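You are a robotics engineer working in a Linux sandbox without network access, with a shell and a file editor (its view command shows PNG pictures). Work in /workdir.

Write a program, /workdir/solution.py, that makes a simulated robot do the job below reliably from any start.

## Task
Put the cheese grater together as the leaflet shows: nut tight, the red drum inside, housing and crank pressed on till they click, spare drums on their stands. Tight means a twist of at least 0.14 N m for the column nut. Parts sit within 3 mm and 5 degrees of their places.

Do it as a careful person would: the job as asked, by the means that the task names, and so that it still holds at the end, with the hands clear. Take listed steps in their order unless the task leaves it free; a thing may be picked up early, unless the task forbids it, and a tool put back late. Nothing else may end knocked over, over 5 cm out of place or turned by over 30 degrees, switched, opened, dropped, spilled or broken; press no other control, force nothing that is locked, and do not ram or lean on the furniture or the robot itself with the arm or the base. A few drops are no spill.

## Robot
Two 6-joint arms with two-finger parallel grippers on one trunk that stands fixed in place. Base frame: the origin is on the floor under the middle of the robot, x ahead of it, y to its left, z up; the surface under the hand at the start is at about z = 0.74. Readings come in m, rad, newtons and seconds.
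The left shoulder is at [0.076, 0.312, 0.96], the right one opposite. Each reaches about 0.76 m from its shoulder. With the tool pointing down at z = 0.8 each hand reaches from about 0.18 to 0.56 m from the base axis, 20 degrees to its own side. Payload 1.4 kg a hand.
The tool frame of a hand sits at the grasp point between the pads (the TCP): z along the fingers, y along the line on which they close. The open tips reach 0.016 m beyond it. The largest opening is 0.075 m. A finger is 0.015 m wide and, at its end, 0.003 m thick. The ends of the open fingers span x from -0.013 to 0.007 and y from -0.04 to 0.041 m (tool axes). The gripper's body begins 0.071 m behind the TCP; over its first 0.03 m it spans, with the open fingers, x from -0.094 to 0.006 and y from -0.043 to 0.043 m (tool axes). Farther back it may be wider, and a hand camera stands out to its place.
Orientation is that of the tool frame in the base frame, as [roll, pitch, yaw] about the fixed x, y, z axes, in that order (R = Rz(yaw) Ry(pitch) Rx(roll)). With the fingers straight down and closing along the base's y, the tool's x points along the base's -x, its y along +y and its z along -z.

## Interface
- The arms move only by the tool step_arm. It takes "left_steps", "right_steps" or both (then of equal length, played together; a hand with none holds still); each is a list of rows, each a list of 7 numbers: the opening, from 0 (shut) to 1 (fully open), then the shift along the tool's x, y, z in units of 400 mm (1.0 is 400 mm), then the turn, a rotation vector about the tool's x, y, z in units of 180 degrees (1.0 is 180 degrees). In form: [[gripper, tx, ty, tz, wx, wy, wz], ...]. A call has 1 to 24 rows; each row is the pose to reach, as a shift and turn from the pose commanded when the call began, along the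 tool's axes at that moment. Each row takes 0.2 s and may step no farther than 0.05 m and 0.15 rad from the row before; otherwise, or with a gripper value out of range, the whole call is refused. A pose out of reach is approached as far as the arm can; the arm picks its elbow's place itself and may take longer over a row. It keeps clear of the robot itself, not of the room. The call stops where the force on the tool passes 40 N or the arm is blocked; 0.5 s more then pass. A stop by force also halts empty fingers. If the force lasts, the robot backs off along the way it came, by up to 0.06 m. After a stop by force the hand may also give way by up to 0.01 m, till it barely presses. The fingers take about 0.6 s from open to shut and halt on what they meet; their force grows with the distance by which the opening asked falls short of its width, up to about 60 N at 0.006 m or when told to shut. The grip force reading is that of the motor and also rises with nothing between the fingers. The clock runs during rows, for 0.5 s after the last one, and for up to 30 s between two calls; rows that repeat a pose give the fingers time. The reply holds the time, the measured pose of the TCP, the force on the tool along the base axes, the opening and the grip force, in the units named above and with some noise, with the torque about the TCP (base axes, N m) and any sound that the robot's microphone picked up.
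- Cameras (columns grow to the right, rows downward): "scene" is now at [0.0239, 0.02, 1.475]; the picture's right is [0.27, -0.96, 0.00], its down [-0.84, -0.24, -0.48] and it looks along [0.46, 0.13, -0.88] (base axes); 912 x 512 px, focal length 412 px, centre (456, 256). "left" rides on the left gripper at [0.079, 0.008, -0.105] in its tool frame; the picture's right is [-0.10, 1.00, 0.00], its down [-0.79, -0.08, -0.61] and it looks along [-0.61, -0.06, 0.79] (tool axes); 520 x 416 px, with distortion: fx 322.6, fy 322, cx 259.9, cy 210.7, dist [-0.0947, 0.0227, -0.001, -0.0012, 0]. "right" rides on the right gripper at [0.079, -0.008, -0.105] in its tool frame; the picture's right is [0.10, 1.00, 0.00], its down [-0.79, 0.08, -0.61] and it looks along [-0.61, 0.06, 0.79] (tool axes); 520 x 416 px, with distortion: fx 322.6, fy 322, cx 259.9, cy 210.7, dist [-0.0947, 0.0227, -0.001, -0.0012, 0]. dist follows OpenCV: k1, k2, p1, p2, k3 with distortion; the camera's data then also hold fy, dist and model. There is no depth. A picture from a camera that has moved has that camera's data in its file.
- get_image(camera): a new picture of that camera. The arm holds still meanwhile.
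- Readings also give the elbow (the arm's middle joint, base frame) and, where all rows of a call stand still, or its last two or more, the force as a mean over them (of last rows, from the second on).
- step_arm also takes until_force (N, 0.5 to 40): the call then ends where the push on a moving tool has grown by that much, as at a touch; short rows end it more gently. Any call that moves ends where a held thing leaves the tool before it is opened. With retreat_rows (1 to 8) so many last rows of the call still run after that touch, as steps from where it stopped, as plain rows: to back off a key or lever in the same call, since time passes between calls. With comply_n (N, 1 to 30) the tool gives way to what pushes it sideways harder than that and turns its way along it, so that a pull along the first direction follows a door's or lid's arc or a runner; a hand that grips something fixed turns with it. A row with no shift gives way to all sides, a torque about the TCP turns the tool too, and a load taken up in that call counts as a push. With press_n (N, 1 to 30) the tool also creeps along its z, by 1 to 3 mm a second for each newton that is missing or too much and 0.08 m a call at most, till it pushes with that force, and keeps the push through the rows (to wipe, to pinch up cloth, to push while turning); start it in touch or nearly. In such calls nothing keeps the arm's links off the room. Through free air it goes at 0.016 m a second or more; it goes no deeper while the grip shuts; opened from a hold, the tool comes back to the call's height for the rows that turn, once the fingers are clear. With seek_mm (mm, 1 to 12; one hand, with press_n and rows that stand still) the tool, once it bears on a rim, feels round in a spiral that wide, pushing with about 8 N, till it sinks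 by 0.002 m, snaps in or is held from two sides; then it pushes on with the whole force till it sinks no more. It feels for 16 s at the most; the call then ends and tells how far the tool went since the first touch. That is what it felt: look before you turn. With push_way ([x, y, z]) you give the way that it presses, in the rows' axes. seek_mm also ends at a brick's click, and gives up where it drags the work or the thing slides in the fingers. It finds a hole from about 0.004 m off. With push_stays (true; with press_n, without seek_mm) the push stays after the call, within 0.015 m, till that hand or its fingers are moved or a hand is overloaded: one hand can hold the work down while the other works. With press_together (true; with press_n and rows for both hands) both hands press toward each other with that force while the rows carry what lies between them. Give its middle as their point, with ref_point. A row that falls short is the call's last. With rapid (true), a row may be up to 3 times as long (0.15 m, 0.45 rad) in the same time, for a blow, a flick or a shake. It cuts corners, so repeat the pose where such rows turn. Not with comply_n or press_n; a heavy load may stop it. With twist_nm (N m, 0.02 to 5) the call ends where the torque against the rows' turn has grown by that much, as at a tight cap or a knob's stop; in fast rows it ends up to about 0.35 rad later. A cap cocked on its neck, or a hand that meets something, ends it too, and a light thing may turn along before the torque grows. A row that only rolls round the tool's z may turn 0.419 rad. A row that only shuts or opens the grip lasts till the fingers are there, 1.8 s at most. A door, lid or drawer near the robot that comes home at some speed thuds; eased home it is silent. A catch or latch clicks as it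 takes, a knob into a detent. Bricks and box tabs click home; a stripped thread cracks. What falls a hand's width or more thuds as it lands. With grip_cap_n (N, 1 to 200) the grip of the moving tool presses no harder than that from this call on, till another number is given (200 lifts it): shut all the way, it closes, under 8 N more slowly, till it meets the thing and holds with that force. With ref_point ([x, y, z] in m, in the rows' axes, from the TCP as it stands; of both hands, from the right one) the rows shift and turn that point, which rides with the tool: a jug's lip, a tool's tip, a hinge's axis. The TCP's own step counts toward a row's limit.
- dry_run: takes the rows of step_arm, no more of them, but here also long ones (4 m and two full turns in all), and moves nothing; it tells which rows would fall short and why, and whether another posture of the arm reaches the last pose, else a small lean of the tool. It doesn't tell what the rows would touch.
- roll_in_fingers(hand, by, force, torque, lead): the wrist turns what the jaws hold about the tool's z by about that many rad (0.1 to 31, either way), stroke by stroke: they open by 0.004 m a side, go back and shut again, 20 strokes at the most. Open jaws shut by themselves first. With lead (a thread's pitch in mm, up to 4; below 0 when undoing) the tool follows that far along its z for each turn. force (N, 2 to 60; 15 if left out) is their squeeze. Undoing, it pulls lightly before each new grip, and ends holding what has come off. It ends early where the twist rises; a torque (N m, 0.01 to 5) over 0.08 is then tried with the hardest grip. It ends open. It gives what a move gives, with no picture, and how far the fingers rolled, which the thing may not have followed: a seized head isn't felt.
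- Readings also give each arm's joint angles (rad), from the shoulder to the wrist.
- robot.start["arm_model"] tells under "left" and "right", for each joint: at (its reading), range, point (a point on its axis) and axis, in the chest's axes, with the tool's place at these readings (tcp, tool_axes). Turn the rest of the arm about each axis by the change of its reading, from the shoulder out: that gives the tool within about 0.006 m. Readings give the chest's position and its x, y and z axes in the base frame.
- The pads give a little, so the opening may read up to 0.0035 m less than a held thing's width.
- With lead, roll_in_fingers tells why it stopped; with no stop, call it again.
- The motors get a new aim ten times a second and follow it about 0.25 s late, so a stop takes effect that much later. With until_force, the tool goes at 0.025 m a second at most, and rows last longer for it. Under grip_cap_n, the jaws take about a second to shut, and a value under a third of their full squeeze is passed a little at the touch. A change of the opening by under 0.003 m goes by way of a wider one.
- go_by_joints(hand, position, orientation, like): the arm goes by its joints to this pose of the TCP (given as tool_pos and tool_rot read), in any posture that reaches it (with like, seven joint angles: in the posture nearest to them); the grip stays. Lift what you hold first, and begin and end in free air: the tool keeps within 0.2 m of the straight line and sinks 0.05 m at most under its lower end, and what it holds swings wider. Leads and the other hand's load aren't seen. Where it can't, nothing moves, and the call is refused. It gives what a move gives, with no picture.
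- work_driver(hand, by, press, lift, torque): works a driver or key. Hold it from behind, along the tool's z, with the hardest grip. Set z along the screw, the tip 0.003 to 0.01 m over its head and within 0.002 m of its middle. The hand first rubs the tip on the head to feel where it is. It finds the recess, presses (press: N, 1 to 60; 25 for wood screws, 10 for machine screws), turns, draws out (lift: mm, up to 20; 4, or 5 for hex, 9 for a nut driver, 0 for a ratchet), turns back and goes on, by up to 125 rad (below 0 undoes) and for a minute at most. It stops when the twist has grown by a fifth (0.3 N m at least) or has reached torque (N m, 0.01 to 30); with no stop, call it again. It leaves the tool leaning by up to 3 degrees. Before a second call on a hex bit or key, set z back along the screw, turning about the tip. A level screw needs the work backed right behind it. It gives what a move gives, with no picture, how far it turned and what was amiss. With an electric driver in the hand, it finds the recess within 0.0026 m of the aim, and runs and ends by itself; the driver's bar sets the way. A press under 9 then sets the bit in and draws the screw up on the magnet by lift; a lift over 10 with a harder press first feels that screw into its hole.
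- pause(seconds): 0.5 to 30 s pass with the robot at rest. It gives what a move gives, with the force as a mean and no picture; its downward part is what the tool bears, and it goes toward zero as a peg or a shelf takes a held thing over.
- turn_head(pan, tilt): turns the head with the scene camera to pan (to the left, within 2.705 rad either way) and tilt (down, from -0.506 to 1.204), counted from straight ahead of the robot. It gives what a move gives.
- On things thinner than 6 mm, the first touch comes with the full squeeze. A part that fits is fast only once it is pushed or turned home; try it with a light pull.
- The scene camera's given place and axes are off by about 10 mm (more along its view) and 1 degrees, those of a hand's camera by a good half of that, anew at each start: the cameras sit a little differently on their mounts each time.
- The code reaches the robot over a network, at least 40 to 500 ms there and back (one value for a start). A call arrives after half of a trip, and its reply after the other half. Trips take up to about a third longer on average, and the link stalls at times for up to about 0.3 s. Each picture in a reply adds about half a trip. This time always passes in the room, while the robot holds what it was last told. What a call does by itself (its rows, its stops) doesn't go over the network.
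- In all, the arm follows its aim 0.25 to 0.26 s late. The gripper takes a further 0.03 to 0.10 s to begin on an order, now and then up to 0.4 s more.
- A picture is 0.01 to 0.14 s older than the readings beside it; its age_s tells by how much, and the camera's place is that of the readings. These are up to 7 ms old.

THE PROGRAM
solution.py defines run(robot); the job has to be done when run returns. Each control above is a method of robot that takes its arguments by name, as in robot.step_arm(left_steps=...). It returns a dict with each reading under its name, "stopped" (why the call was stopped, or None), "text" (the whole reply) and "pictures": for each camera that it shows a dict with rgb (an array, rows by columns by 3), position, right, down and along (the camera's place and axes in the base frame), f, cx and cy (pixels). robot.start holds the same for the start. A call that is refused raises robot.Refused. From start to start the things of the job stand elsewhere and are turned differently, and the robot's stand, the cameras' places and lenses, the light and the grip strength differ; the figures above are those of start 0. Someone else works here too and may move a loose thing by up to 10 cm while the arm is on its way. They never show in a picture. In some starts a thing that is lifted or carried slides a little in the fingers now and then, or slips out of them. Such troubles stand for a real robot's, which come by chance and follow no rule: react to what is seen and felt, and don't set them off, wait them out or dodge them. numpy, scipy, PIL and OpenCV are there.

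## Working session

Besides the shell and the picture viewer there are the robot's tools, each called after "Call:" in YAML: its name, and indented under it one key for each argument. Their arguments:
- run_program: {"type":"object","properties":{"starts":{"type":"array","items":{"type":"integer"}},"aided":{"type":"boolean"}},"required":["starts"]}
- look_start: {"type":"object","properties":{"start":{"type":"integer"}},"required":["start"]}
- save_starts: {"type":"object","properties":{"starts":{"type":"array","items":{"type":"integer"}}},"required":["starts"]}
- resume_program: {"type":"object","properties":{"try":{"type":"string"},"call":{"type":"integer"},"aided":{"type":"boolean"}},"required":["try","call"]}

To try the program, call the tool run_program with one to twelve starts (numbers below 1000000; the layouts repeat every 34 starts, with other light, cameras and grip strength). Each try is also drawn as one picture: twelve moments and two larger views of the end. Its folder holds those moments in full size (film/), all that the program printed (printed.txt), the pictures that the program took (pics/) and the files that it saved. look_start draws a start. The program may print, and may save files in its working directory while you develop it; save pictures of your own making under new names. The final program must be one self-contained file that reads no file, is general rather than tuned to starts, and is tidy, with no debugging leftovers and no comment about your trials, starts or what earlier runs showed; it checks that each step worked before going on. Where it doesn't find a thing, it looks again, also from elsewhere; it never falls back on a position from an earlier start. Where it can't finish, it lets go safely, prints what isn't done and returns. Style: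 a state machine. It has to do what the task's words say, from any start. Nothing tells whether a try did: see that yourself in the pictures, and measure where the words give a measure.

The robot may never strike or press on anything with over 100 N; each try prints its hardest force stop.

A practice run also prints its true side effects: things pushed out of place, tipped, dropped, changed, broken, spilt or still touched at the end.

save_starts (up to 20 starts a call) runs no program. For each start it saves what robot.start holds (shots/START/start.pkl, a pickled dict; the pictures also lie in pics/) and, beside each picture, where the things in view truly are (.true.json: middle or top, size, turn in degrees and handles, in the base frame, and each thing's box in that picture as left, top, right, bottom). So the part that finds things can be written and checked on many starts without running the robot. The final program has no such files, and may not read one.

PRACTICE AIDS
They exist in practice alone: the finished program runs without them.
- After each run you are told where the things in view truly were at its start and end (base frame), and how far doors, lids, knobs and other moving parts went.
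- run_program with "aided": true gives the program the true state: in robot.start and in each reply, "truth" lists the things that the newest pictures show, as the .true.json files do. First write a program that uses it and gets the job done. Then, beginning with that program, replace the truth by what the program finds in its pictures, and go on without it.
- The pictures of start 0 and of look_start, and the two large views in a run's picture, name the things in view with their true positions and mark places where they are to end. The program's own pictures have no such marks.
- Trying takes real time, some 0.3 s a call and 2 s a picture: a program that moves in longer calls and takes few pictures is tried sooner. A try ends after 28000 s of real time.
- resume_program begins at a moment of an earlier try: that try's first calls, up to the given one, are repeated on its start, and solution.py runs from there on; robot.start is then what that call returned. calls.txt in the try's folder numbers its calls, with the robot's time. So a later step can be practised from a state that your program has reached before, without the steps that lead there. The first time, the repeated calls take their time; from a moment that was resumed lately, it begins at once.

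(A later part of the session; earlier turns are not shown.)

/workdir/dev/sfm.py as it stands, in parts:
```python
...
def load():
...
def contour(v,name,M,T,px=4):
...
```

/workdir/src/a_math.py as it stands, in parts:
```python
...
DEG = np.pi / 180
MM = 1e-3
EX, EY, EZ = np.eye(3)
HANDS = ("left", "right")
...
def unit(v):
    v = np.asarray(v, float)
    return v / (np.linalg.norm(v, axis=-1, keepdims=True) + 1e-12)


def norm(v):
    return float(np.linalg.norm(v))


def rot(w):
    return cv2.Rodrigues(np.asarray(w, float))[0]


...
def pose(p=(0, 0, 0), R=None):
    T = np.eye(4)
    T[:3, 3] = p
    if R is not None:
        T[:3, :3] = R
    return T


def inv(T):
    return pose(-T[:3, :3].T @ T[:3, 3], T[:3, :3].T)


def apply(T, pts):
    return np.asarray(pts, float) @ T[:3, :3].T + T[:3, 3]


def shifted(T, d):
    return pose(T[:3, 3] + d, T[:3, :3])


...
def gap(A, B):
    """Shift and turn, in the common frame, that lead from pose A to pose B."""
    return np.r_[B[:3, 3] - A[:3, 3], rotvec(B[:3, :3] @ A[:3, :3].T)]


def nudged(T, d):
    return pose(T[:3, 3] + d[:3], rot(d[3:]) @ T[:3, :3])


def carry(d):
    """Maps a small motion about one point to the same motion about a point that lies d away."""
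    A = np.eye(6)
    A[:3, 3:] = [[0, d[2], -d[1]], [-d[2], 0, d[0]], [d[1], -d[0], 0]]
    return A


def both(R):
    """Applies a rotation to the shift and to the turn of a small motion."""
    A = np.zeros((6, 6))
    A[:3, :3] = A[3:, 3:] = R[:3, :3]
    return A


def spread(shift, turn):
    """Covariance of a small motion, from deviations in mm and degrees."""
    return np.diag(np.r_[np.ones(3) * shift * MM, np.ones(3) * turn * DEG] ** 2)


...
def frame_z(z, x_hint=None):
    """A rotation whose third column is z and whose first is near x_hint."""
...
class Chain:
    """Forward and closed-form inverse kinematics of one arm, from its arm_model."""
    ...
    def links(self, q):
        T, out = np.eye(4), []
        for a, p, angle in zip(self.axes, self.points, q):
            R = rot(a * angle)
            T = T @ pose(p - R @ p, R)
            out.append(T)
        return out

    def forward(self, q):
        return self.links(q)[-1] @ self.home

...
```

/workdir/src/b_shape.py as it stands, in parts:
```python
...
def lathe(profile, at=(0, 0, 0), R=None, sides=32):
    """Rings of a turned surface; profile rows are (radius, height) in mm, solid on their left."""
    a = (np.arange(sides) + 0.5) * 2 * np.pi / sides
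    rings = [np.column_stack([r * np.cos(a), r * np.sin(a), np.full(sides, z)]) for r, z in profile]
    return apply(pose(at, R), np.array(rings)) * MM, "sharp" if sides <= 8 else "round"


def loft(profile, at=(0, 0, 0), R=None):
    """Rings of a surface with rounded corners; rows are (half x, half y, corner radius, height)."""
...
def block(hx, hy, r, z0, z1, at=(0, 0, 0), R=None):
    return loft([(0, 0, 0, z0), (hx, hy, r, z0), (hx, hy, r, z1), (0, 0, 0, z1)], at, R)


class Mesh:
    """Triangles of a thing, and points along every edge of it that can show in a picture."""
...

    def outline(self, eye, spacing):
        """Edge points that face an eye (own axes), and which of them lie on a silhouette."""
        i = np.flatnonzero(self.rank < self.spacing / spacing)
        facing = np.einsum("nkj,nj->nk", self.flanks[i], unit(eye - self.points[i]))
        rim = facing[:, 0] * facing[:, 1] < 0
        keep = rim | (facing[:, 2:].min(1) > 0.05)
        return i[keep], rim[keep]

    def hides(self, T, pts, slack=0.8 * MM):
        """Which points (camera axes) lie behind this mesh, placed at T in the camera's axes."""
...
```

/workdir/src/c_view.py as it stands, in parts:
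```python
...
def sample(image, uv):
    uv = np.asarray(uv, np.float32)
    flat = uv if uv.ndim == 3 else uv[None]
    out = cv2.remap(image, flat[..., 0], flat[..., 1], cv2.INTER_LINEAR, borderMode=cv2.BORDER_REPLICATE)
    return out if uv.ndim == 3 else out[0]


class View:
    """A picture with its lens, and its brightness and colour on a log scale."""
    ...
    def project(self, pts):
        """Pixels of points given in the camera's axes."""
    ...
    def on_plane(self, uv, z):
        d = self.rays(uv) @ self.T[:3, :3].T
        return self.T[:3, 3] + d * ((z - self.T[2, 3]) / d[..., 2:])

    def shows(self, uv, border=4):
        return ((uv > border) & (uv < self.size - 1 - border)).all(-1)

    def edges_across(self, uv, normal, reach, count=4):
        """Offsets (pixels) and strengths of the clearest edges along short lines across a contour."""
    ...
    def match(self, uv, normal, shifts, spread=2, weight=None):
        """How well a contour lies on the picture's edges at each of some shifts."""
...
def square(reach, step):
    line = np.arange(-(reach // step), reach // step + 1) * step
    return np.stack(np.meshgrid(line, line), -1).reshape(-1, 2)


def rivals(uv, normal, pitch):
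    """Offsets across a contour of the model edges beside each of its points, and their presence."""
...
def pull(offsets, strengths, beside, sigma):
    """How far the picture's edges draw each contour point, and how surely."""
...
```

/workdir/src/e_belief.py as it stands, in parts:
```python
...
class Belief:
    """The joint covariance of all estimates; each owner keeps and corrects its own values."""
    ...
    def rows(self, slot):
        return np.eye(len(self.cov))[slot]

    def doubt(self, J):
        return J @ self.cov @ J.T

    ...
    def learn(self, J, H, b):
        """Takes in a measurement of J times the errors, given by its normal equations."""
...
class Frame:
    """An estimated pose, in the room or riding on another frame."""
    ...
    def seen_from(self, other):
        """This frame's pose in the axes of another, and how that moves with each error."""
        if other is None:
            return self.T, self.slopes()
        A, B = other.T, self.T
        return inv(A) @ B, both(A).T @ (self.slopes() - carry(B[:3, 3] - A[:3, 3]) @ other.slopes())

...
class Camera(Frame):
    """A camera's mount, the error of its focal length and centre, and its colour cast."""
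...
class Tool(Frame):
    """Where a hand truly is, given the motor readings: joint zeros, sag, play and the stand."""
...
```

View /workdir/v/a.png

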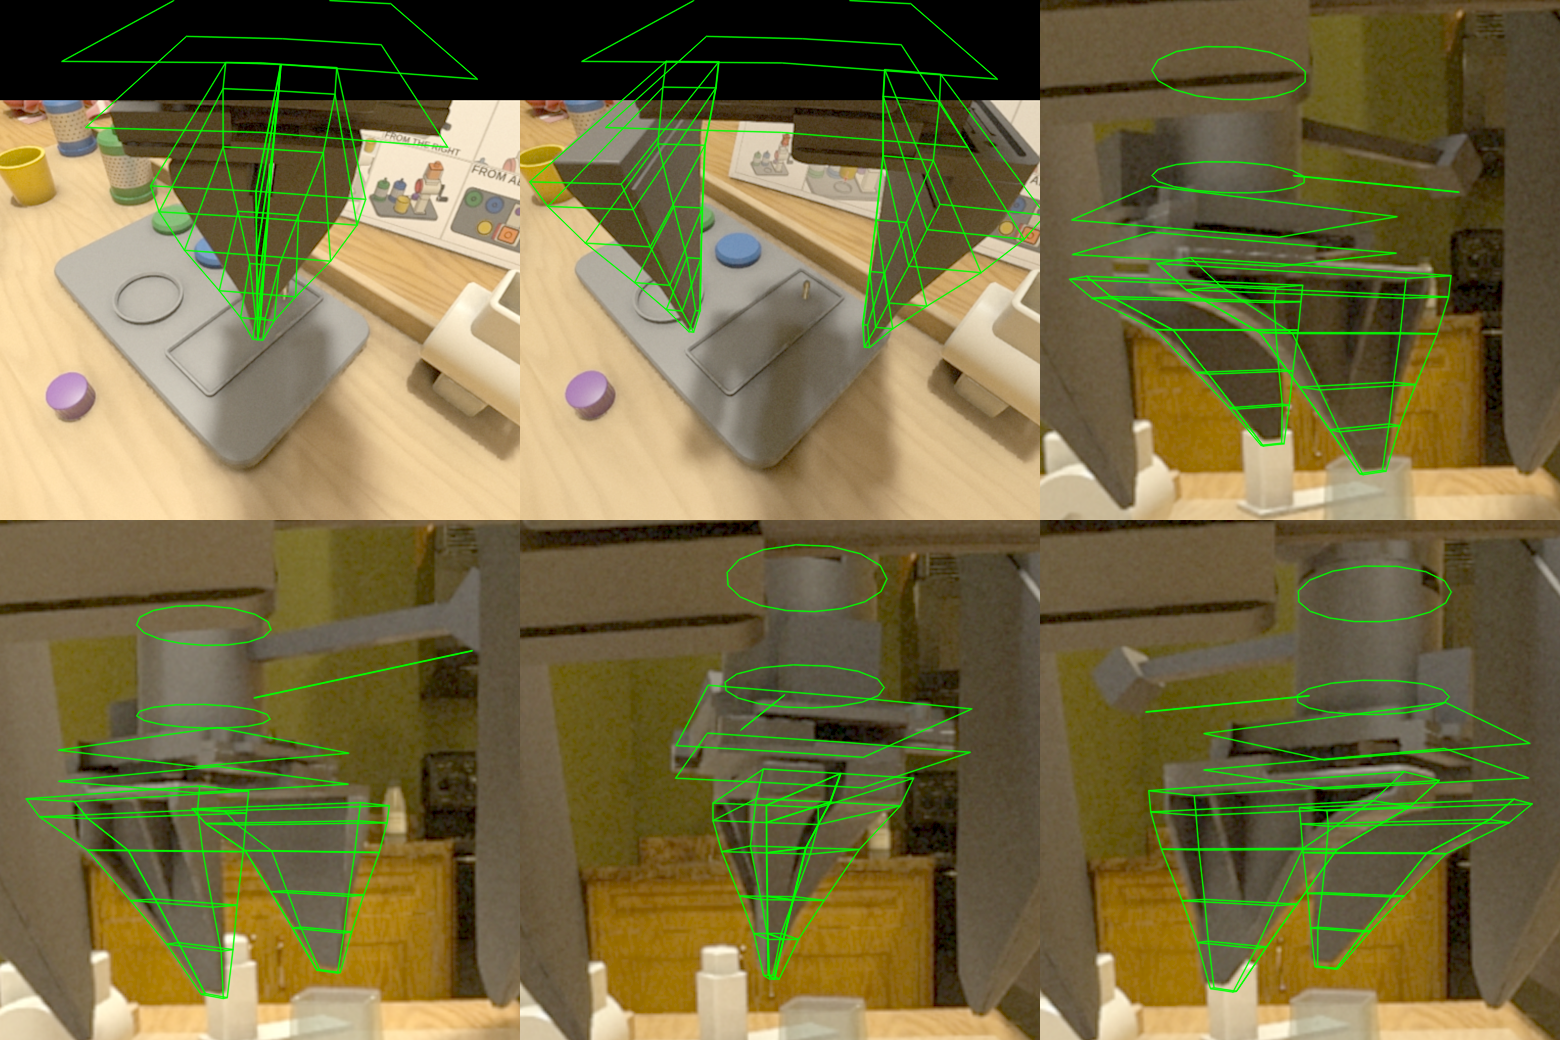

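```bash
cd /workdir; cat >> src/b_shape.py <<'EOF'


class Solid:
    """A prism with rounded corners, for clearances; sizes are given in mm."""

    def __init__(self, hx, hy, r, z0, z1, at=(0, 0, 0), R=None):
        self.T = pose(np.array(at) * MM, R) @ pose([0, 0, (z0 + z1) / 2 * MM])
        self.half, self.r = np.array([hx - r, hy - r, (z1 - z0) / 2], np.float32) * MM, r * MM

    def distance(self, pts):
        """Signed distance of points given in the prism's own axes."""
        x, y, z = np.moveaxis(np.abs(pts) - self.half, -1, 0)
        flat = np.hypot(np.maximum(x, 0), np.maximum(y, 0)) + np.minimum(np.maximum(x, y), 0) - self.r
        return np.hypot(np.maximum(flat, 0), np.maximum(z, 0)) + np.minimum(np.maximum(flat, z), 0)


def rod(r, z0, z1, at=(0, 0, 0), R=None):
    return Solid(r, r, r, z0, z1, at, R)
EOF
cat > src/d_kit.py <<'EOF'


# ----------------------------------------------------------------------------
# The kit: shapes in mm, each in its own axes with z up from its underside
# ----------------------------------------------------------------------------

TABLE = 0.74
ALONG_X = rot(EY * np.pi / 2)


class Kind:
    """A shape: its mesh, its solids, its symmetry about z and the ways it can lie.

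    fold is 0 for a round shape. A rest is the direction, in the shape's axes, that points down.
    """

    def __init__(self, surfaces, solids, fold=1, rests=(), spacing=1.5, clear=False):
        self.mesh = Mesh(surfaces, spacing * MM, clear)
        self.lumps = [rings.reshape(-1, 3) for rings, _ in surfaces]
        self.solids, self.fold = solids, fold
        self.rests = [frame_z(-unit(down)).T for down in rests]

    def laid(self, R, xy, floor):
        """The pose, turned by R, that has its middle over xy and its lowest point on the floor."""
        return pose([*(xy[:2] - (R @ self.mesh.middle)[:2]), floor - (self.mesh.vertices @ R[2]).min()], R)


def stand_at(x):
    return lathe([(22.3, 12), (22, 12), (22, 18.4), (18.9, 21.5), (0, 21.5)], (x, 44.3, 0))


BOARD = Kind(
    [block(430, 165, 1, 0, 12), block(430, 5.8, 1, 12, 35.3, (0, 159, 0)), block(8, 8, 1, 12, 20, (286, 83, 0))],
    [Solid(430, 165, 0, 0, 12), Solid(430, 6, 0, 0, 38, (0, 159, 0)), Solid(8, 8, 0, 0, 20, (286, 83, 0))],
    rests=[-EZ], spacing=6)
BASE = Kind(
    [loft([(130, 80, 20, 0), (130, 80, 20, 10.2), (128.2, 78.2, 18.2, 12), (0, 0, 0, 12)]),
     stand_at(-96), stand_at(-26),
     lathe([(25, 12), (29, 12), (29, 15.3), (27, 15.3), (25, 12)], (-24, -35, 0)),
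     loft([(22.4, 61.4, 1, 12), (26, 65, 3, 12), (26, 65, 3, 16), (24, 63, 1, 16), (22.4, 61.4, 1, 12)], (55, 6, 0)),
     lathe([(2.9, 12), (2.9, 32), (0, 32)], (55, 47, 0), sides=12)],
    [Solid(130, 80, 20, 0, 12), rod(22, 0, 22, (-96, 44.3, 0)), rod(22, 0, 22, (-26, 44.3, 0)),
     rod(29, 0, 16, (-24, -35, 0)), Solid(26, 65, 3, 0, 16, (55, 6, 0)), rod(3, 0, 32, (55, 47, 0))],
    rests=[-EZ])
COLUMN = Kind(
    [block(22, 61.1, 0.3, 0, 5.6), lathe([(3.7, 5.6), (3.4, 5.6), (3.4, 0)], (0, 41, 0), sides=16),
     loft([(17.3, 15.3, 4, 5.6), (17, 15, 4, 5.6), (17, 15, 4, 65.3), (12.5, 10.5, 2, 65.3), (12.5, 10.5, 2, 83.2),
           (10.5, 8.5, 1, 85.2), (0, 0, 0, 85.2)], (0, -41.3, 0))],
    [Solid(22, 61, 0, 0, 6), Solid(17, 15, 4, 0, 66, (0, -41, 0)), Solid(12.5, 10.5, 2, 0, 86, (0, -41, 0))],
    rests=[-EZ, (1, 0, 0.083), (-1, 0, 0.083), (0, -1, 0.083), (0, 0.652, 0.758)])
NUT = Kind(
    [lathe([(0, 0), (13.9, 0), (13.9, 16.1), (0, 16.1)])],
    [rod(14, 0, 18)],
    fold=0, rests=[-EZ, EX])
DRUM = Kind(
    [lathe([(0, 70.5), (23, 70.5), (23, 0), (29.1, 0), (29.1, 8.7), (26, 8.7), (26, 70.5), (23.5, 74.6), (0, 74.6)]),
     lathe([(8.2, 74.6), (7.9, 74.6), (7.9, 82.9), (5.4, 82.9), (5.4, 96.7), (0, 96.7)], sides=16)],
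    [rod(29, 0, 9), rod(26, 0, 75), rod(8, 0, 99)],
    fold=0, rests=[-EZ, (1, 0, 0.05)])
HOUSING = Kind(
    [lathe([(28.2, -36.9), (30.5, -36.9), (30.5, 36.9), (8, 36.9), (8, 34), (28.2, 34), (28.2, -36.9)],
           (0, 0, 50.7), ALONG_X),
     loft([(25.1, 22.2, 4.5, 71), (25.1, 22.2, 4.5, 96), (21.8, 18.9, 2, 96), (21.8, 18.9, 2, 73)], (-2.6, 0, 0)),
     loft([(14, 12.5, 2, 20), (14, 12.5, 2, 0), (17, 15.4, 3, 0), (17, 15.4, 3, 24.7)], (-2.6, 0, 0))],
    [rod(30.5, -37, 37, (0, 0, 51), ALONG_X), Solid(25, 22, 4, 51, 98, (-2.5, 0, 0)),
     Solid(17, 15, 3, 0, 51, (-2.5, 0, 0))],
    rests=[-EZ, EZ, EX, -EX, (0, 0.956, -0.292), (0, -0.956, -0.292), (0, 0.983, 0.182), (0, -0.983, 0.182)])
CRANK = Kind(
    [lathe([(0, 0), (11, 0), (11, 21), (0, 21)], sides=24), block(27.5, 6.5, 1, 15.5, 21, (27.5, 0, 0)),
     lathe([(0, 14.5), (11, 14.5), (11, 52.6), (7.5, 56), (0, 56)], (55, 0, 0), sides=24)],
    [rod(11, 0, 21), Solid(27.5, 6.5, 0, 15, 21, (27.5, 0, 0)), rod(11, 14.5, 56, (55, 0, 0))],
    rests=[-EY, EY])
CHUTE = Kind(
    [loft([(26.6, 23.4, 3, 0), (28.9, 25.7, 7.8, 0), (28.9, 25.7, 7.8, 8), (25.6, 22.6, 4, 11), (25.6, 22.6, 4, 53.6),
           (22.1, 19.1, 2, 53.6), (22.1, 19.1, 2, 11), (26.6, 23.4, 3, 11), (26.6, 23.4, 3, 0)])],
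    [Solid(29, 26, 7, 0, 11), Solid(25.5, 22.5, 4, 0, 55)],
    fold=2, rests=[-EZ, EZ, (1, 0, 0.075), (0, 1, 0.075)], clear=True)
PUSHER = Kind(
    [loft([(0, 0, 0, 0), (20, 17.9, 1.5, 0), (20, 17.9, 1.5, 60.3)]), block(25, 22.4, 3.5, 60.3, 63.1),
     lathe([(11.4, 63.1), (11.1, 63.1), (11.1, 80.1), (8.9, 82.3), (0, 82.3)], sides=24)],
    [Solid(20, 18, 1, 0, 61), Solid(25.5, 22.5, 3, 60, 64), rod(11, 0, 83)],
    fold=2, rests=[-EZ, (1, 0, -0.083), (0, 1, -0.075)])
CUP = Kind(
    [lathe([(0, 0), (23.9, 0), (28.5, 51.3), (24.8, 51.3), (20.2, 4.7), (0, 4.7)])],
    [rod(25.5, 0, 52), rod(27, 17, 52), rod(28.5, 35, 52)],
    fold=0, rests=[-EZ, EZ, (1, 0, -0.088)])
EOF
cat > src/f_track.py <<'EOF'


# ----------------------------------------------------------------------------
# Fitting a shape to the edges in a picture
# ----------------------------------------------------------------------------

class Contour:
    """The edge points that a shape shows when it stands at A in a camera's axes."""

    def __init__(self, view, kind, A, screens=(), most=320):
        mesh = kind.mesh
        self.view, self.pitch = view, 3.0
        per_pixel = max(norm(apply(A, mesh.middle)), 0.1) / view.focal[0]
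        i, rim = mesh.outline(inv(A)[:3, 3], self.pitch * per_pixel)
        pts = apply(A, mesh.points[i])
        keep = view.shows(view.project(pts)) & (pts[:, 2] > 0.02)
        if keep.sum() > 2 * most:
            self.pitch = max(self.pitch, mesh.spacing / per_pixel) * keep.sum() / (2 * most)
            few = mesh.rank[i] < mesh.spacing / (self.pitch * per_pixel)
            i, rim, pts, keep = i[few], rim[few], pts[few], keep[few]
        bare = ~mesh.hides(A, pts)
        keep &= bare
        for screen, B in screens:
            keep[keep] = ~screen.hides(B, pts[keep])
        self.points, self.tangents, self.rim = mesh.points[i[keep]], mesh.tangents[i[keep]], rim[keep]
        self.count, self.share = int(keep.sum()), keep.sum() / max(bare.sum(), 1)

    def pixels(self, A):
        """Where the points fall in the picture, and the directions across the contour there."""
        pts = apply(A, self.points)
        uv = self.view.project(pts)
        along = unit(self.view.project(pts + 1e-4 * self.tangents @ A[:3, :3].T) - uv)
        return uv, along[:, ::-1] * [1, -1]

    def slopes(self, A):
        """How each pixel moves with the shape's shift and turn and with the lens errors."""
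        pts = apply(A, self.points)
        uv = self.view.project(pts)
        shift = np.moveaxis(self.view.project(pts + 1e-5 * np.eye(3)[:, None]) - uv, 0, 2) / 1e-5
        turn = np.cross((pts - A[:3, 3])[:, None], shift)
        zoom = ((uv - self.view.centre) / self.view.focal)[..., None]
        return np.concatenate([shift, turn, zoom, np.broadcast_to(np.eye(2), (len(uv), 2, 2))], 2)


class Fit:
    """The pose near a guess that best explains a picture's edges, and how well it does."""

    FEWEST = 14

    def __init__(self, view, kind, guess, doubt, screens=()):
        self.view, self.kind, self.guess, self.screens = view, kind, guess, screens
        self.doubt = doubt if len(doubt) == 9 else block_diag(doubt, np.zeros((3, 3)))
        self.step, self.quality = np.zeros(9), 0.0
        self.contour = Contour(view, kind, guess, screens)
        if not self.visible:
            return
        slopes = self.contour.slopes(guess)
        blur = np.sqrt(np.einsum("nai,ij,naj->", slopes, self.doubt, slopes) / (2 * len(slopes)))
        if blur > 2.5:
            self.search(slopes)
        for sigma in (3.5, 2.3, 1.5, 1.0) if blur > 2 else (2.3, 1.5, 1.0) if blur > 1 else (1.5, 1.0):
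            if self.step.any():
                self.contour = Contour(view, kind, self.A, screens)
            if self.visible:
                self.refine(sigma)

    @property
    def A(self):
        return nudged(self.guess, self.step[:6])

    @property
    def visible(self):
        return self.contour.count >= self.FEWEST

    def search(self, slopes):
        """Tries shifts in the picture, together with the most doubtful other motions."""
        mean = slopes.mean(0)
        cov = mean @ self.doubt @ mean.T + np.eye(2)
        follow = self.doubt @ mean.T @ np.linalg.inv(cov)
        sizes, ways = np.linalg.eigh(self.doubt - follow @ mean @ self.doubt)
        root = ways * np.sqrt(np.maximum(sizes, 0))
        _, sizes, ways = np.linalg.svd((slopes - mean).reshape(-1, 9) @ root / np.sqrt(len(slopes)), False)
        counts = np.minimum(np.round(sizes[:3] * 0.45), (4, 2, 1)).astype(int)
        trials = np.stack(np.meshgrid(*[np.arange(-n, n + 1) * 2.4 / (n + 0.7) for n in counts]), -1).reshape(-1, 3)
        reach = int(min(3.2 * np.sqrt(cov.diagonal().max()), 60))
        shifts = square(reach, 2 if reach < 30 else 3)
        far = (shifts @ np.linalg.inv(cov) * shifts).sum(1)
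        shifts, far = shifts[far < 12], far[far < 12]
        best, stride = -np.inf, 1 + self.contour.count // 200
        for trial in trials[(trials ** 2).sum(1) < 7]:
            step = root @ ways[:3].T @ trial
            uv, normal = self.contour.pixels(nudged(self.guess, step[:6]))
            score = self.view.match(uv[::stride], normal[::stride], shifts) - 0.004 * (far + trial @ trial)
            if score.max() > best:
                best, self.step = score.max(), step + follow @ shifts[score.argmax()]

    def refine(self, sigma):
        A, start = self.A, self.step
        uv, normal = self.contour.pixels(A)
        J = np.einsum("na,nai->ni", normal, self.contour.slopes(A))
        offsets, strengths = self.view.edges_across(uv, normal, int(2.5 * sigma + 2))
        beside = rivals(uv, normal, self.contour.pitch)
        drawn = np.r_[start[:6], 0, 0, 0]
        for _ in range(4):
            miss, trust = pull(offsets - (J @ (self.step - drawn))[:, None], strengths, beside, sigma)
            weighted = J.T * (trust / sigma ** 2)
            self.H, self.b = weighted @ J, weighted @ (1.3 * miss + J @ self.step)
            self.step = self.doubt @ np.linalg.solve(np.eye(9) + self.H @ self.doubt, self.b)
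        offsets = offsets - (J @ (self.step - drawn))[:, None]
        self.quality = float((strengths * np.exp(-0.5 * offsets ** 2)).max(1).mean())

    def evidence(self):
        """The normal equations of the fit, weakened by what the shape's model cannot be trusted for."""
        middle = apply(self.A, self.contour.points.mean(0))
        away = carry(self.A[:3, 3] - middle) @ both(frame_z(middle))
        floor = away @ spread(0.1 + norm(middle) * np.array([0.6, 0.6, 4.0]), np.array([0.35, 0.35, 0.15])) @ away.T
        soften = np.linalg.inv(np.eye(9) + self.H @ block_diag(floor, np.zeros((3, 3))))
        return soften @ self.H, soften @ self.b

    def surprise(self):
        """Squared number of deviations by which the fit disagrees with the guess."""
        H, b = self.evidence()
        step = np.linalg.lstsq(H[:6, :6], b[:6], rcond=1e-7)[0]
        return float(step @ np.linalg.solve(np.eye(9) + H @ self.doubt, b)[:6])
EOF
cat > src/g_body.py <<'EOF'


# ----------------------------------------------------------------------------
# The robot's own shape; the hand is given in mm in the tool's axes
# ----------------------------------------------------------------------------

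OPEN = 0.075
MOUNTS = {"left": pose([0.079, 0.0078, -0.104], rot([-0.497, -0.5477, 1.6017])),
          "right": pose([0.079, -0.0078, -0.1045], rot([-0.5335, -0.4845, 1.415]))}
FINGER_SECTIONS = [  # z, back x, front x at the pad, front x at the outside, thickness
    (-66, -90, 16, 8, 24), (-56, -88, 15, 8, 21.5), (-48, -68, 14, 8, 19), (-30, -45, 12, 7.5, 13.5),
    (-3, -22, 8.5, 7, 5.5), (16, -6, 6, 5.5, 2.6)]


def finger_mesh(margin=1.3):
    sections = FINGER_SECTIONS + [(16 + margin, 0, 0, 0, 0)]
    rings = [[(front + margin, -margin, z), (outer + margin, thick + margin, z),
              (back - margin, thick + margin, z), (back - margin, -margin, z)]
             for z, back, front, outer, thick in sections]
    return Mesh([(np.array(rings) * MM, "sharp")], 0.05)


FINGER = finger_mesh()
PALM = Mesh([block(50, 52, 1, -86, -64, (-44, 0, 0)), block(31, 31, 25, -200, -86, (-44, 0, 0))], 0.05)
STALK = Mesh([block(46, 7, 1, -130, -114, (32, 0, 0)), block(15, 14, 1, -136, -104, (87, 0, 0))], 0.05)
LIMB = Mesh([block(40, 40, 30, -40, 300)], 0.05)
DECK = Kind([block(165, 480, 1, 820, 880, (40, 0, 0))], [Solid(165, 480, 0, 780, 880, (40, 0, 0))], spacing=50)
EOF
cat > dev/t10.py <<'EOF'
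for f in 'a_math b_shape c_view d_kit e_belief f_track g_body'.split(): exec(open(f'src/{f}.py').read())
import pickle,sys,time
np.set_printoptions(precision=2,suppress=True,linewidth=200)
def Z(x,y,z,a): return pose([x,y,z],rot(EZ*a*DEG))
OBJ={'base':(BASE,Z(.402,.112,.752,-90)),'board':(BOARD,Z(.347,.112,.74,-90)),'column':(COLUMN,Z(.381,-.299,.752,125)),'housing':(HOUSING,Z(.483,-.091,.752,88)),
 'green':(DRUM,Z(.46,.311,.752,0)),'blue':(DRUM,Z(.47,.49,.752,0)),'red':(DRUM,pose([.257,.332+.0495,.784],rot(EX*np.pi/2))),'chute':(CHUTE,Z(.333,-.196,.752,164)),
 'pusher':(PUSHER,Z(.286,.485,.752,-80)),'cup':(CUP,Z(.37,.398,.752,0)),'nut':(NUT,Z(.278,.103,.752,0)),'crank':(CRANK,pose([.249-.0275,-.116+.028,.763],rot(EX*np.pi/2)))}
d0=pickle.load(open(f'shots/4/start.pkl','rb'))
B=Belief(); rng=np.random.default_rng(1)
tool={h:Tool(B,Chain(d0['arm_model'][h],[0,0,0.96]),np.zeros(6)) for h in HANDS}; cam={h:Camera(B,h,tool[h],MOUNTS[h],spread(4.5,0.5)) for h in HANDS}
th={}
for n,(k,T) in OBJ.items():
    c=spread(0,0) if n=='base' else spread(np.array([3,3,0]),np.array([0,0,.3])) if n=='board' else spread(np.array([4,4,3]),np.array([2,2,3]))
    th[n]=Frame(B,None,nudged(T,rng.normal(size=6)*np.sqrt(c.diagonal())),c); th[n].kind=k
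Q={n:[] for n in th}; t0=time.time(); N=0
for run in ['005','006']:
  for e in pickle.load(open(f'runs/{run}_start4/log.pkl','rb')):
    if e[0]=='pic' and e[1]!='scene':
        h=e[1]; v=View(e[3]); v.size=np.array([520,338]); f0,c0=v.focal,v.centre; N+=1
        tool[h].follow(np.array(e[5][h+'_joint angles'])[Chain.USED]); o=''
        for n,t in th.items():
            v.focal=f0+cam[h].lens[0]; v.centre=c0+cam[h].lens[1:]; C=inv(cam[h].T)
            scr=[(x.kind.mesh,C@x.T) for m,x in th.items() if x is not t and m!='board']+[(DECK.mesh,C)]+[(FINGER,inv(cam[h].local)@np.diag([1,s,1,1])@pose([0,.0375,0])) for s in(1,-1)]
            A,J=t.seen_from(cam[h]); J=np.vstack([J,B.rows(cam[h].slot)[6:]])
            F=Fit(v,t.kind,A,B.doubt(J),scr)
            if not F.visible or F.contour.share<(0.12 if n=='board' else 0.3): continue
            s=F.surprise(); ok=F.quality>0.35 and s<40
            W=Fit(v,t.kind,C@shifted(t.T,[.02,.025,0]),spread(4,3),scr) if N%3==0 else None
            Q[n].append((F.quality,s,W.quality if W else np.nan)); 
            if not ok: o+=f' {n} q{F.quality:.2f} s{s:.0f} sh{F.contour.share:.2f} d{norm(A[:3,3]):.2f}'
            if ok: B.learn(J,*F.evidence())
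        if o: print(N,h,o)
print((time.time()-t0)/N)
for n in th:
    q=np.array(Q[n]); print(n,len(q),np.percentile(q[:,0],[5,50,95]),np.percentile(q[:,1],[50,90]),np.nanpercentile(q[:,2],[50,90]),gap(OBJ[n][1],th[n].T)*([1e3]*3+[1/DEG]*3))
for h in HANDS: print(gap(MOUNTS[h],cam[h].local)*1e3,cam[h].lens,np.sqrt(B.cov.diagonal()[cam[h].slot][6:]))
EOF
python3 dev/t10.py
```

```text
6 right  blue q0.34 s5 sh0.79 d0.60
8 right  blue q0.34 s10 sh0.65 d0.54
36 left  blue q0.26 s14 sh1.00 d0.36
37 left  blue q0.24 s15 sh0.58 d0.35
48 left  blue q0.25 s3 sh0.78 d0.56
70 left  blue q0.23 s9 sh0.71 d0.29
71 left  blue q0.15 s2 sh0.37 d0.34
0.23600191834532183
base 37 [0.69 0.72 0.78] [2.59 4.58] [0.24 0.4 ] [0. 0. 0. 0. 0. 0.]
board 56 [0.73 0.88 0.94] [ 6.27 14.61] [0.69 0.93] [ 0.39 -0.24  0.    0.    0.    0.01]
column 19 [0.64 0.8  0.86] [ 4.09 10.77] [0.3  0.62] [ 0.28 -0.71 -0.08 -0.21 -0.07  0.19]
housing 23 [0.58 0.7  0.77] [6.11 9.93] [0.36 0.54] [ 0.75 -1.03 -0.12 -0.39 -0.26 -0.07]
green 33 [0.72 0.82 0.9 ] [1.87 5.41] [0.48 0.77] [0.11 0.38 0.14 0.15 0.1  1.52]
blue 12 [0.19 0.34 0.49] [ 6.46 15.07] [0.5  0.52] [12.69 -8.   -4.56  1.78  0.94  4.17]
red 25 [0.62 0.71 0.82] [3.19 8.01] [0.42 0.47] [-0.22 -0.37 -0.14  0.1  -2.79  0.  ]
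chute 25 [0.43 0.55 0.61] [3.85 9.64] [0.27 0.43] [-0.18 -0.78 -0.09 -0.25  0.01  0.06]
pusher 15 [0.6  0.67 0.81] [ 4.89 16.  ] [0.37 0.61] [-0.31  0.18  0.44  0.18  0.08 -0.28]
cup 22 [0.8  0.88 0.92] [4.74 7.74] [0.24 0.79] [ 0.01  0.69  0.37  0.5  -0.14 -0.52]
nut 30 [0.84 0.92 0.96] [2.54 4.76] [0.21 0.3 ] [-0.32  0.11 -0.27  0.31 -0.07 -0.87]
crank 18 [0.54 0.68 0.83] [ 5.61 10.1 ] [0.3  0.43] [-0.01 -0.66 -1.28 -1.04  0.7   0.25]
[-3.27  0.24  2.77  1.04  4.36 -0.49] [-1.15  0.07 -1.37] [0.36 0.24 0.43]
[ 4.48  0.59  1.73 12.49  2.63  1.29] [-0.8  -0.21 -1.22] [0.3  0.22 0.36]
```

```bash
cd /workdir; python3 - <<'EOF'
s=open('src/d_kit.py').read()
s=s.replace('''    [lathe([(0, 70.5), (23, 70.5), (23, 0), (29.1, 0), (29.1, 8.7), (26, 8.7), (26, 70.5), (23.5, 74.6), (0, 74.6)]),''','''    [lathe([(0, 70.5), (23, 70.5), (23, 0), (29.1, 0), (29.1, 8.7), (26, 8.7), (26, 21.5), (26, 60), (26, 70.5),
            (23.5, 74.6), (0, 74.6)]),''')
s=s.replace("fold=0, rests=[-EZ, (1, 0, 0.05)])","fold=0, rests=[-EZ, (1, 0, 0.05)], unpainted=(20, 62))")
s=s.replace('''spacing=1.5, clear=False):
        self.mesh = Mesh(surfaces, spacing * MM, clear)
        self.lumps = [rings.reshape(-1, 3) for rings, _ in surfaces]
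''','''spacing=1.5, clear=False, unpainted=(0, 0)):
        self.mesh = Mesh(surfaces, spacing * MM, clear)
        pts, normals = self.mesh.skin(700)
        painted = (pts[:, 2] <= unpainted[0] * MM) | (pts[:, 2] >= unpainted[1] * MM)
        self.paint = pts[painted][:260], normals[painted][:260]
''')
open('src/d_kit.py','w').write(s)
s=open('src/b_shape.py').read()
s=s.replace('''    def outline(self''','''    def skin(self, count):
        """Points strewn evenly over the surface, and its normals there."""
        rng = np.random.default_rng(0)
        corners = self.vertices[self.triangles]
        normals = np.cross(corners[:, 1] - corners[:, 0], corners[:, 2] - corners[:, 0])
        area = np.linalg.norm(normals, axis=1)
        i = rng.choice(len(area), count, p=area / area.sum())
        return np.einsum("nk,nkj->nj", rng.dirichlet(np.ones(3), count), corners[i]), normals[i] / area[i, None]

    def outline(self''')
open('src/b_shape.py','w').write(s)
s=open('src/f_track.py').read()
s=s.replace('''class Fit:''','''def paint_pixels(view, kind, A, screens=()):
    """Pixels at which a shape that stands at A in the camera's axes shows its own colour."""
    pts, normals = kind.paint
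    pts = apply(A, pts[(normals * unit(inv(A)[:3, 3] - pts)).sum(1) > 0.25])
    pts = pts[view.shows(view.project(pts)) & (pts[:, 2] > 0.02)]
    for screen, B in [(kind.mesh, A), *screens]:
        pts = pts[~screen.hides(B, pts)]
    return view.project(pts)


class Fit:''')
open('src/f_track.py','w').write(s)
EOF
cat > dev/lib.py <<'EOF'
import glob,os,pickle,sys,time,json
for f in sorted(glob.glob('/workdir/src/*.py')): exec(compile(open(f).read(),f,'exec'))
np.set_printoptions(precision=2,suppress=True,linewidth=200)
def Z(x,y,z,a): return pose([x,y,z],rot(EZ*a*DEG))
TN={'base':'grater base','board':'grater board','column':'grater column','nut':'column nut','green drum':'fine drum','blue drum':'medium drum','red drum':'coarse drum','housing':'grater housing','crank':'grater crank','chute':'feed chute','pusher':'food pusher','cup':'catch cup'}
KN=dict(zip(TN,[BASE,BOARD,COLUMN,NUT,DRUM,DRUM,DRUM,HOUSING,CRANK,CHUTE,PUSHER,CUP]))
def truths(s):
    T={}
    for c in ['scene','left','right']:
        for t in json.load(open(f'/workdir/shots/{s}/pics/000_{c}.true.json'))['things']: T[t['name']]=t
    c=T['coarse drum']['centre']
    T.setdefault('grater base',dict(centre=[c[0]+.145,c[1]-.22,.768],yaw=-90,tilt=0,size=[.26,.16,.032]))
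    T.setdefault('grater board',dict(centre=[c[0]+.09,c[1]-.22,.759],yaw=-90,tilt=0,size=[.86,.33,.038]))
    return T
def truepose(n,t):
    if n=='red drum': return pose(t['centre'],rot(EX*np.pi/2))@pose([0,0,-.0495])
    if n=='crank': return pose(t['centre'],rot(EX*np.pi/2))@pose([-.0275,0,-.028])
    if t['tilt']>1: return None
    return Z(*t['centre'],t['yaw'])@pose([0,0,-t['size'][2]/2])
def grid(ims,cols,out='/workdir/v/a.png'):
    ims=list(ims)
    while len(ims)%cols: ims.append(ims[0]*0)
    cv2.imwrite(out,np.vstack([np.hstack(ims[i:i+cols]) for i in range(0,len(ims),cols)]))
EOF
cat > /tmp/k.py <<'EOF'
exec(open('dev/lib.py').read())
R={n:[] for n in TN}; R['table']=[]; E=[]
for s in range(40):
    d=pickle.load(open(f'shots/{s}/start.pkl','rb')); T=truths(s); v=View(d['pictures']['scene'])
    B=Belief(); cam=Camera(B,'scene',None,v.told,spread(10,1)); scr=[]
    for h in HANDS:
        ch=Chain(d['arm_model'][h],[0,0,.96]); q=np.array(d[h+'_joint angles'])[Chain.USED]; J=[apply(l,p) for l,p in zip(ch.links(q),ch.points)]; W=ch.forward(q)
        scr+=[(LIMB,pose(J[i],frame_z(J[i+1]-J[i]))) for i in(1,2)]+[(PALM,W),(STALK,W)]+[(FINGER,W@np.diag([1,k,1,1])@pose([0,.0375,0])) for k in(1,-1)]
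    ref=None
    for n in TN:
        t=T.get(TN[n]); P=truepose(n,t) if t else None
        if P is None: continue
        f=Frame(B,None,P,spread(.3,.2)); A,J=f.seen_from(cam); J=np.vstack([J,B.rows(cam.slot)[6:]]); sc=[(m,inv(cam.T)@X) for m,X in scr]
        F=Fit(v,KN[n],A,B.doubt(J),sc)
        if not F.visible or F.contour.share<.3: continue
        B.learn(J,*F.evidence())
        uv=paint_pixels(v,KN[n],F.A,sc)
        if len(uv)<10: continue
        c=sample(v.tone,uv); m=np.median(c,0)
        if n=='base': ref=m
        if ref is not None: R[n].append(np.r_[m-(ref if n!='base' else 0),np.median(abs(c-m),0)*1.48,F.quality])
    E.append(np.r_[(both(v.told).T@gap(v.told,cam.T))*([1e3]*3+[1/DEG]*3),cam.lens])
for n in TN: r=np.array(R[n]); print('%-11s'%n,len(r),np.median(r,0),'sd',r[:,:3].std(0),'qmin',r[:,6].min().round(2))
print(np.mean(E,0),np.std(E,0),np.abs(E).max(0))
EOF
python3 /tmp/k.py
```

```text
base        39 [4.75 0.06 0.1  0.08 0.01 0.01 0.73] sd [0.12 0.03 0.03] qmin 0.66
board       39 [0.14 0.21 0.39 0.23 0.03 0.06 0.85] sd [0.05 0.01 0.01] qmin 0.74
column      39 [0.32 0.09 0.18 0.31 0.06 0.09 0.8 ] sd [0.19 0.04 0.06] qmin 0.64
nut         35 [-0.16  0.38 -0.34  0.29  0.08  0.28  0.85] sd [0.21 0.06 0.06] qmin 0.49
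green drum  35 [-0.51 -0.31  0.63  0.33  0.33  0.11  0.69] sd [0.14 0.1  0.08] qmin 0.46
blue drum   30 [-0.55 -0.18 -0.35  0.28  0.35  0.28  0.61] sd [0.14 0.08 0.09] qmin 0.55
red drum    39 [-0.6   1.09  0.47  0.34  0.29  0.14  0.66] sd [0.09 0.06 0.04] qmin 0.6
housing     28 [-0.02  0.12  0.26  0.29  0.05  0.11  0.77] sd [0.2  0.04 0.08] qmin 0.49
crank       36 [-0.86  0.19  0.33  0.27  0.09  0.19  0.82] sd [0.2  0.03 0.07] qmin 0.68
chute       28 [-0.15  0.15  0.36  0.08  0.03  0.05  0.53] sd [0.1  0.02 0.02] qmin 0.46
pusher      31 [-0.44  0.66  0.98  0.42  0.11  0.22  0.78] sd [0.31 0.08 0.27] qmin 0.73
cup         27 [-0.43  0.33  1.57  0.28  0.05  0.68  0.78] sd [0.1  0.01 0.16] qmin 0.68
[-1.96 -2.12 -1.6  -0.31 -0.07  0.07  0.17 -0.04 -0.35] [ 6.85  5.57 13.8   0.49  0.62  0.79  0.72  0.41  0.77] [14.3  14.01 38.18  1.39  1.53  1.84  1.73  1.31  1.95]
```

```bash
cd /workdir; cat > /tmp/k.py <<'EOF'
exec(open('dev/lib.py').read())
ims=[]
P=[[e for e in pickle.load(open(f'runs/009_start{s}/log.pkl','rb')) if e[0]=='pic'][0][3] for s in(8,9)]
P+=[pickle.load(open('shots/2/start.pkl','rb'))['pictures']['scene']]
P+=[e[3] for e in pickle.load(open(f'runs/005_start4/log.pkl','rb')) if e[0]=='pic' and 'chute' in e[2]][:2]
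for i,p in enumerate(P):
    v=View(p); t=cv2.GaussianBlur(v.tone,(0,0),1)
    g=lambda m: np.dstack([np.clip(m*255,0,255).astype(np.uint8)]*3)
    for m in (v.rgb[...,::-1],g(.5-(t[...,1]-.55*t[...,2])*5),g(1.1-t[...,1]*2)):
        ims.append(cv2.resize(m[110:350,450:750] if i<3 else m,(400,300)))
grid(ims,3)
EOF
python3 /tmp/k.py
```

```text
(no output)
```

View /workdir/v/a.png

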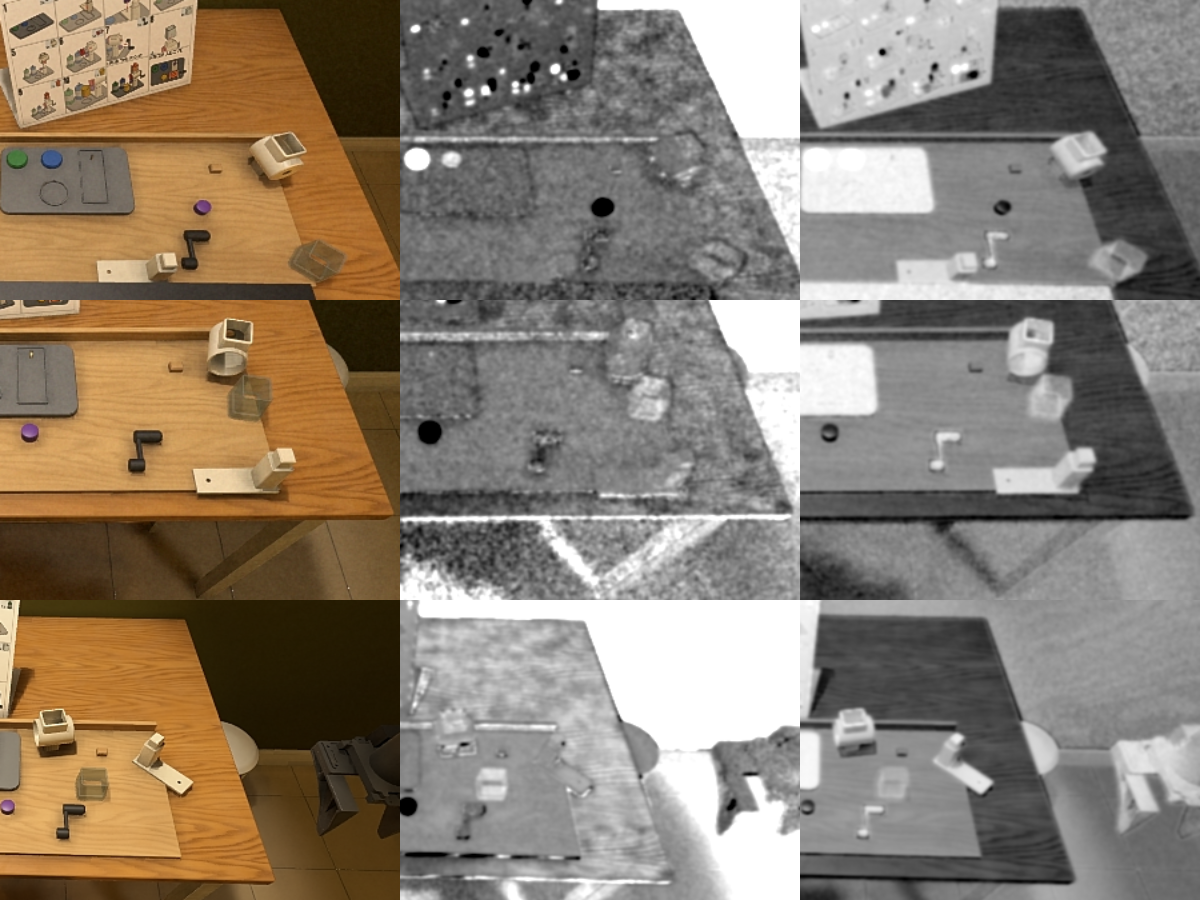

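```bash
cd /workdir; cat > /tmp/k.py <<'EOF'
exec(open('dev/lib.py').read())
o=''
for s in range(34):
    T=truths(s); t=T.get('grater leaflet'); b=T['grater base']['centre']
    if t: o+=f"{s}:({(t['centre'][0]-b[0])*1e3:.0f},{(t['centre'][1]-b[1])*1e3:.0f},{t['yaw']:.0f}) "; L=t
print(o,L); print({n for s in range(34) for n in truths(s)})
e=[e for e in pickle.load(open(f'runs/009_start30/log.pkl','rb')) if e[0]=='pic'][0]; v=View(e[3])
B=Belief(); cam=Camera(B,'scene',None,v.told,spread(10,1)); T={t['name']:t for t in e[4]}
for n in('base','board'):
    f=Frame(B,None,truepose(n,T[TN[n]]),spread(.3,.2)); A,J=f.seen_from(cam); J=np.vstack([J,B.rows(cam.slot)[6:]]); B.learn(J,*Fit(v,KN[n],A,B.doubt(J)).evidence())
v.T=cam.T; t=T['grater leaflet']; P=inv(Z(*t['centre'][:2],.74,t['yaw']))
print(apply(P,v.on_plane([[370,164],[527,176]],.742))*1e3,apply(P,v.on_plane([[357,33],[547,44]],1.005))*1e3)
print(v.on_plane([[0,343],[686,341],[612,80],[158,85]],.74)*1e3); print(v.on_plane([[243,343],[705,343],[748,495],[200,497]],.88)*1e3)
EOF
python3 /tmp/k.py
```

```text
3:(235,32,-87) 10:(234,34,-93) 16:(271,-46,-100) 20:(262,-28,-96) 23:(308,51,-96)  {'name': 'grater leaflet', 'centre': [0.71, 0.163, 0.873], 'size': [0.42, 0.193, 0.265], 'yaw': -96.0, 'tilt': 0, 'foot_top_z': [0.74, 1.005], 'box': [455, 281, 528, 424]}
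{'medium drum', 'column nut', 'red striped towel', 'grater base', 'fine drum', 'coarse drum', 'grater crank', 'grater board', 'green napkin', 'grater leaflet', 'grater housing', 'feed chute', 'catch cup', 'grater column', 'food pusher'}Traceback (most recent call last):
  File "/tmp/k.py", line 10, in <module>
    f=Frame(B,None,truepose(n,T[TN[n]]),spread(.3,.2)); A,J=f.seen_from(cam); J=np.vstack([J,B.rows(cam.slot)[6:]]); B.learn(J,*Fit(v,KN[n],A,B.doubt(J)).evidence())
                              ~^^^^^^^
KeyError: 'grater base'
```

```bash
cd /workdir; sed -i "s/T={t\['name'\]:t for t in e\[4\]}/T=truths(30); T['grater leaflet']=dict(centre=[.745,.021],yaw=-96); print([t['name'] for t in e[4]])/" /tmp/k.py; python3 /tmp/k.py | tail -n +3
```

```text
['grater column', 'coarse drum', 'fine drum', 'medium drum', 'feed chute', 'food pusher', 'catch cup', 'column nut', 'grater housing', 'grater crank', 'green napkin']
[[-209.71  -88.99    2.  ]
 [ 214.62  -90.89    2.  ]] [[-208.94   59.22  265.  ]
 [ 211.2    55.57  265.  ]]
[[ 200.49  987.5   740.  ]
 [ 195.62 -477.47  740.  ]
 [1002.58 -481.1   740.  ]
 [1006.27  941.74  740.  ]]
[[ 166.81  375.69  880.  ]
 [ 161.89 -420.03  880.  ]
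 [ -55.46 -413.99  880.  ]
 [ -56.3   380.52  880.  ]]
```

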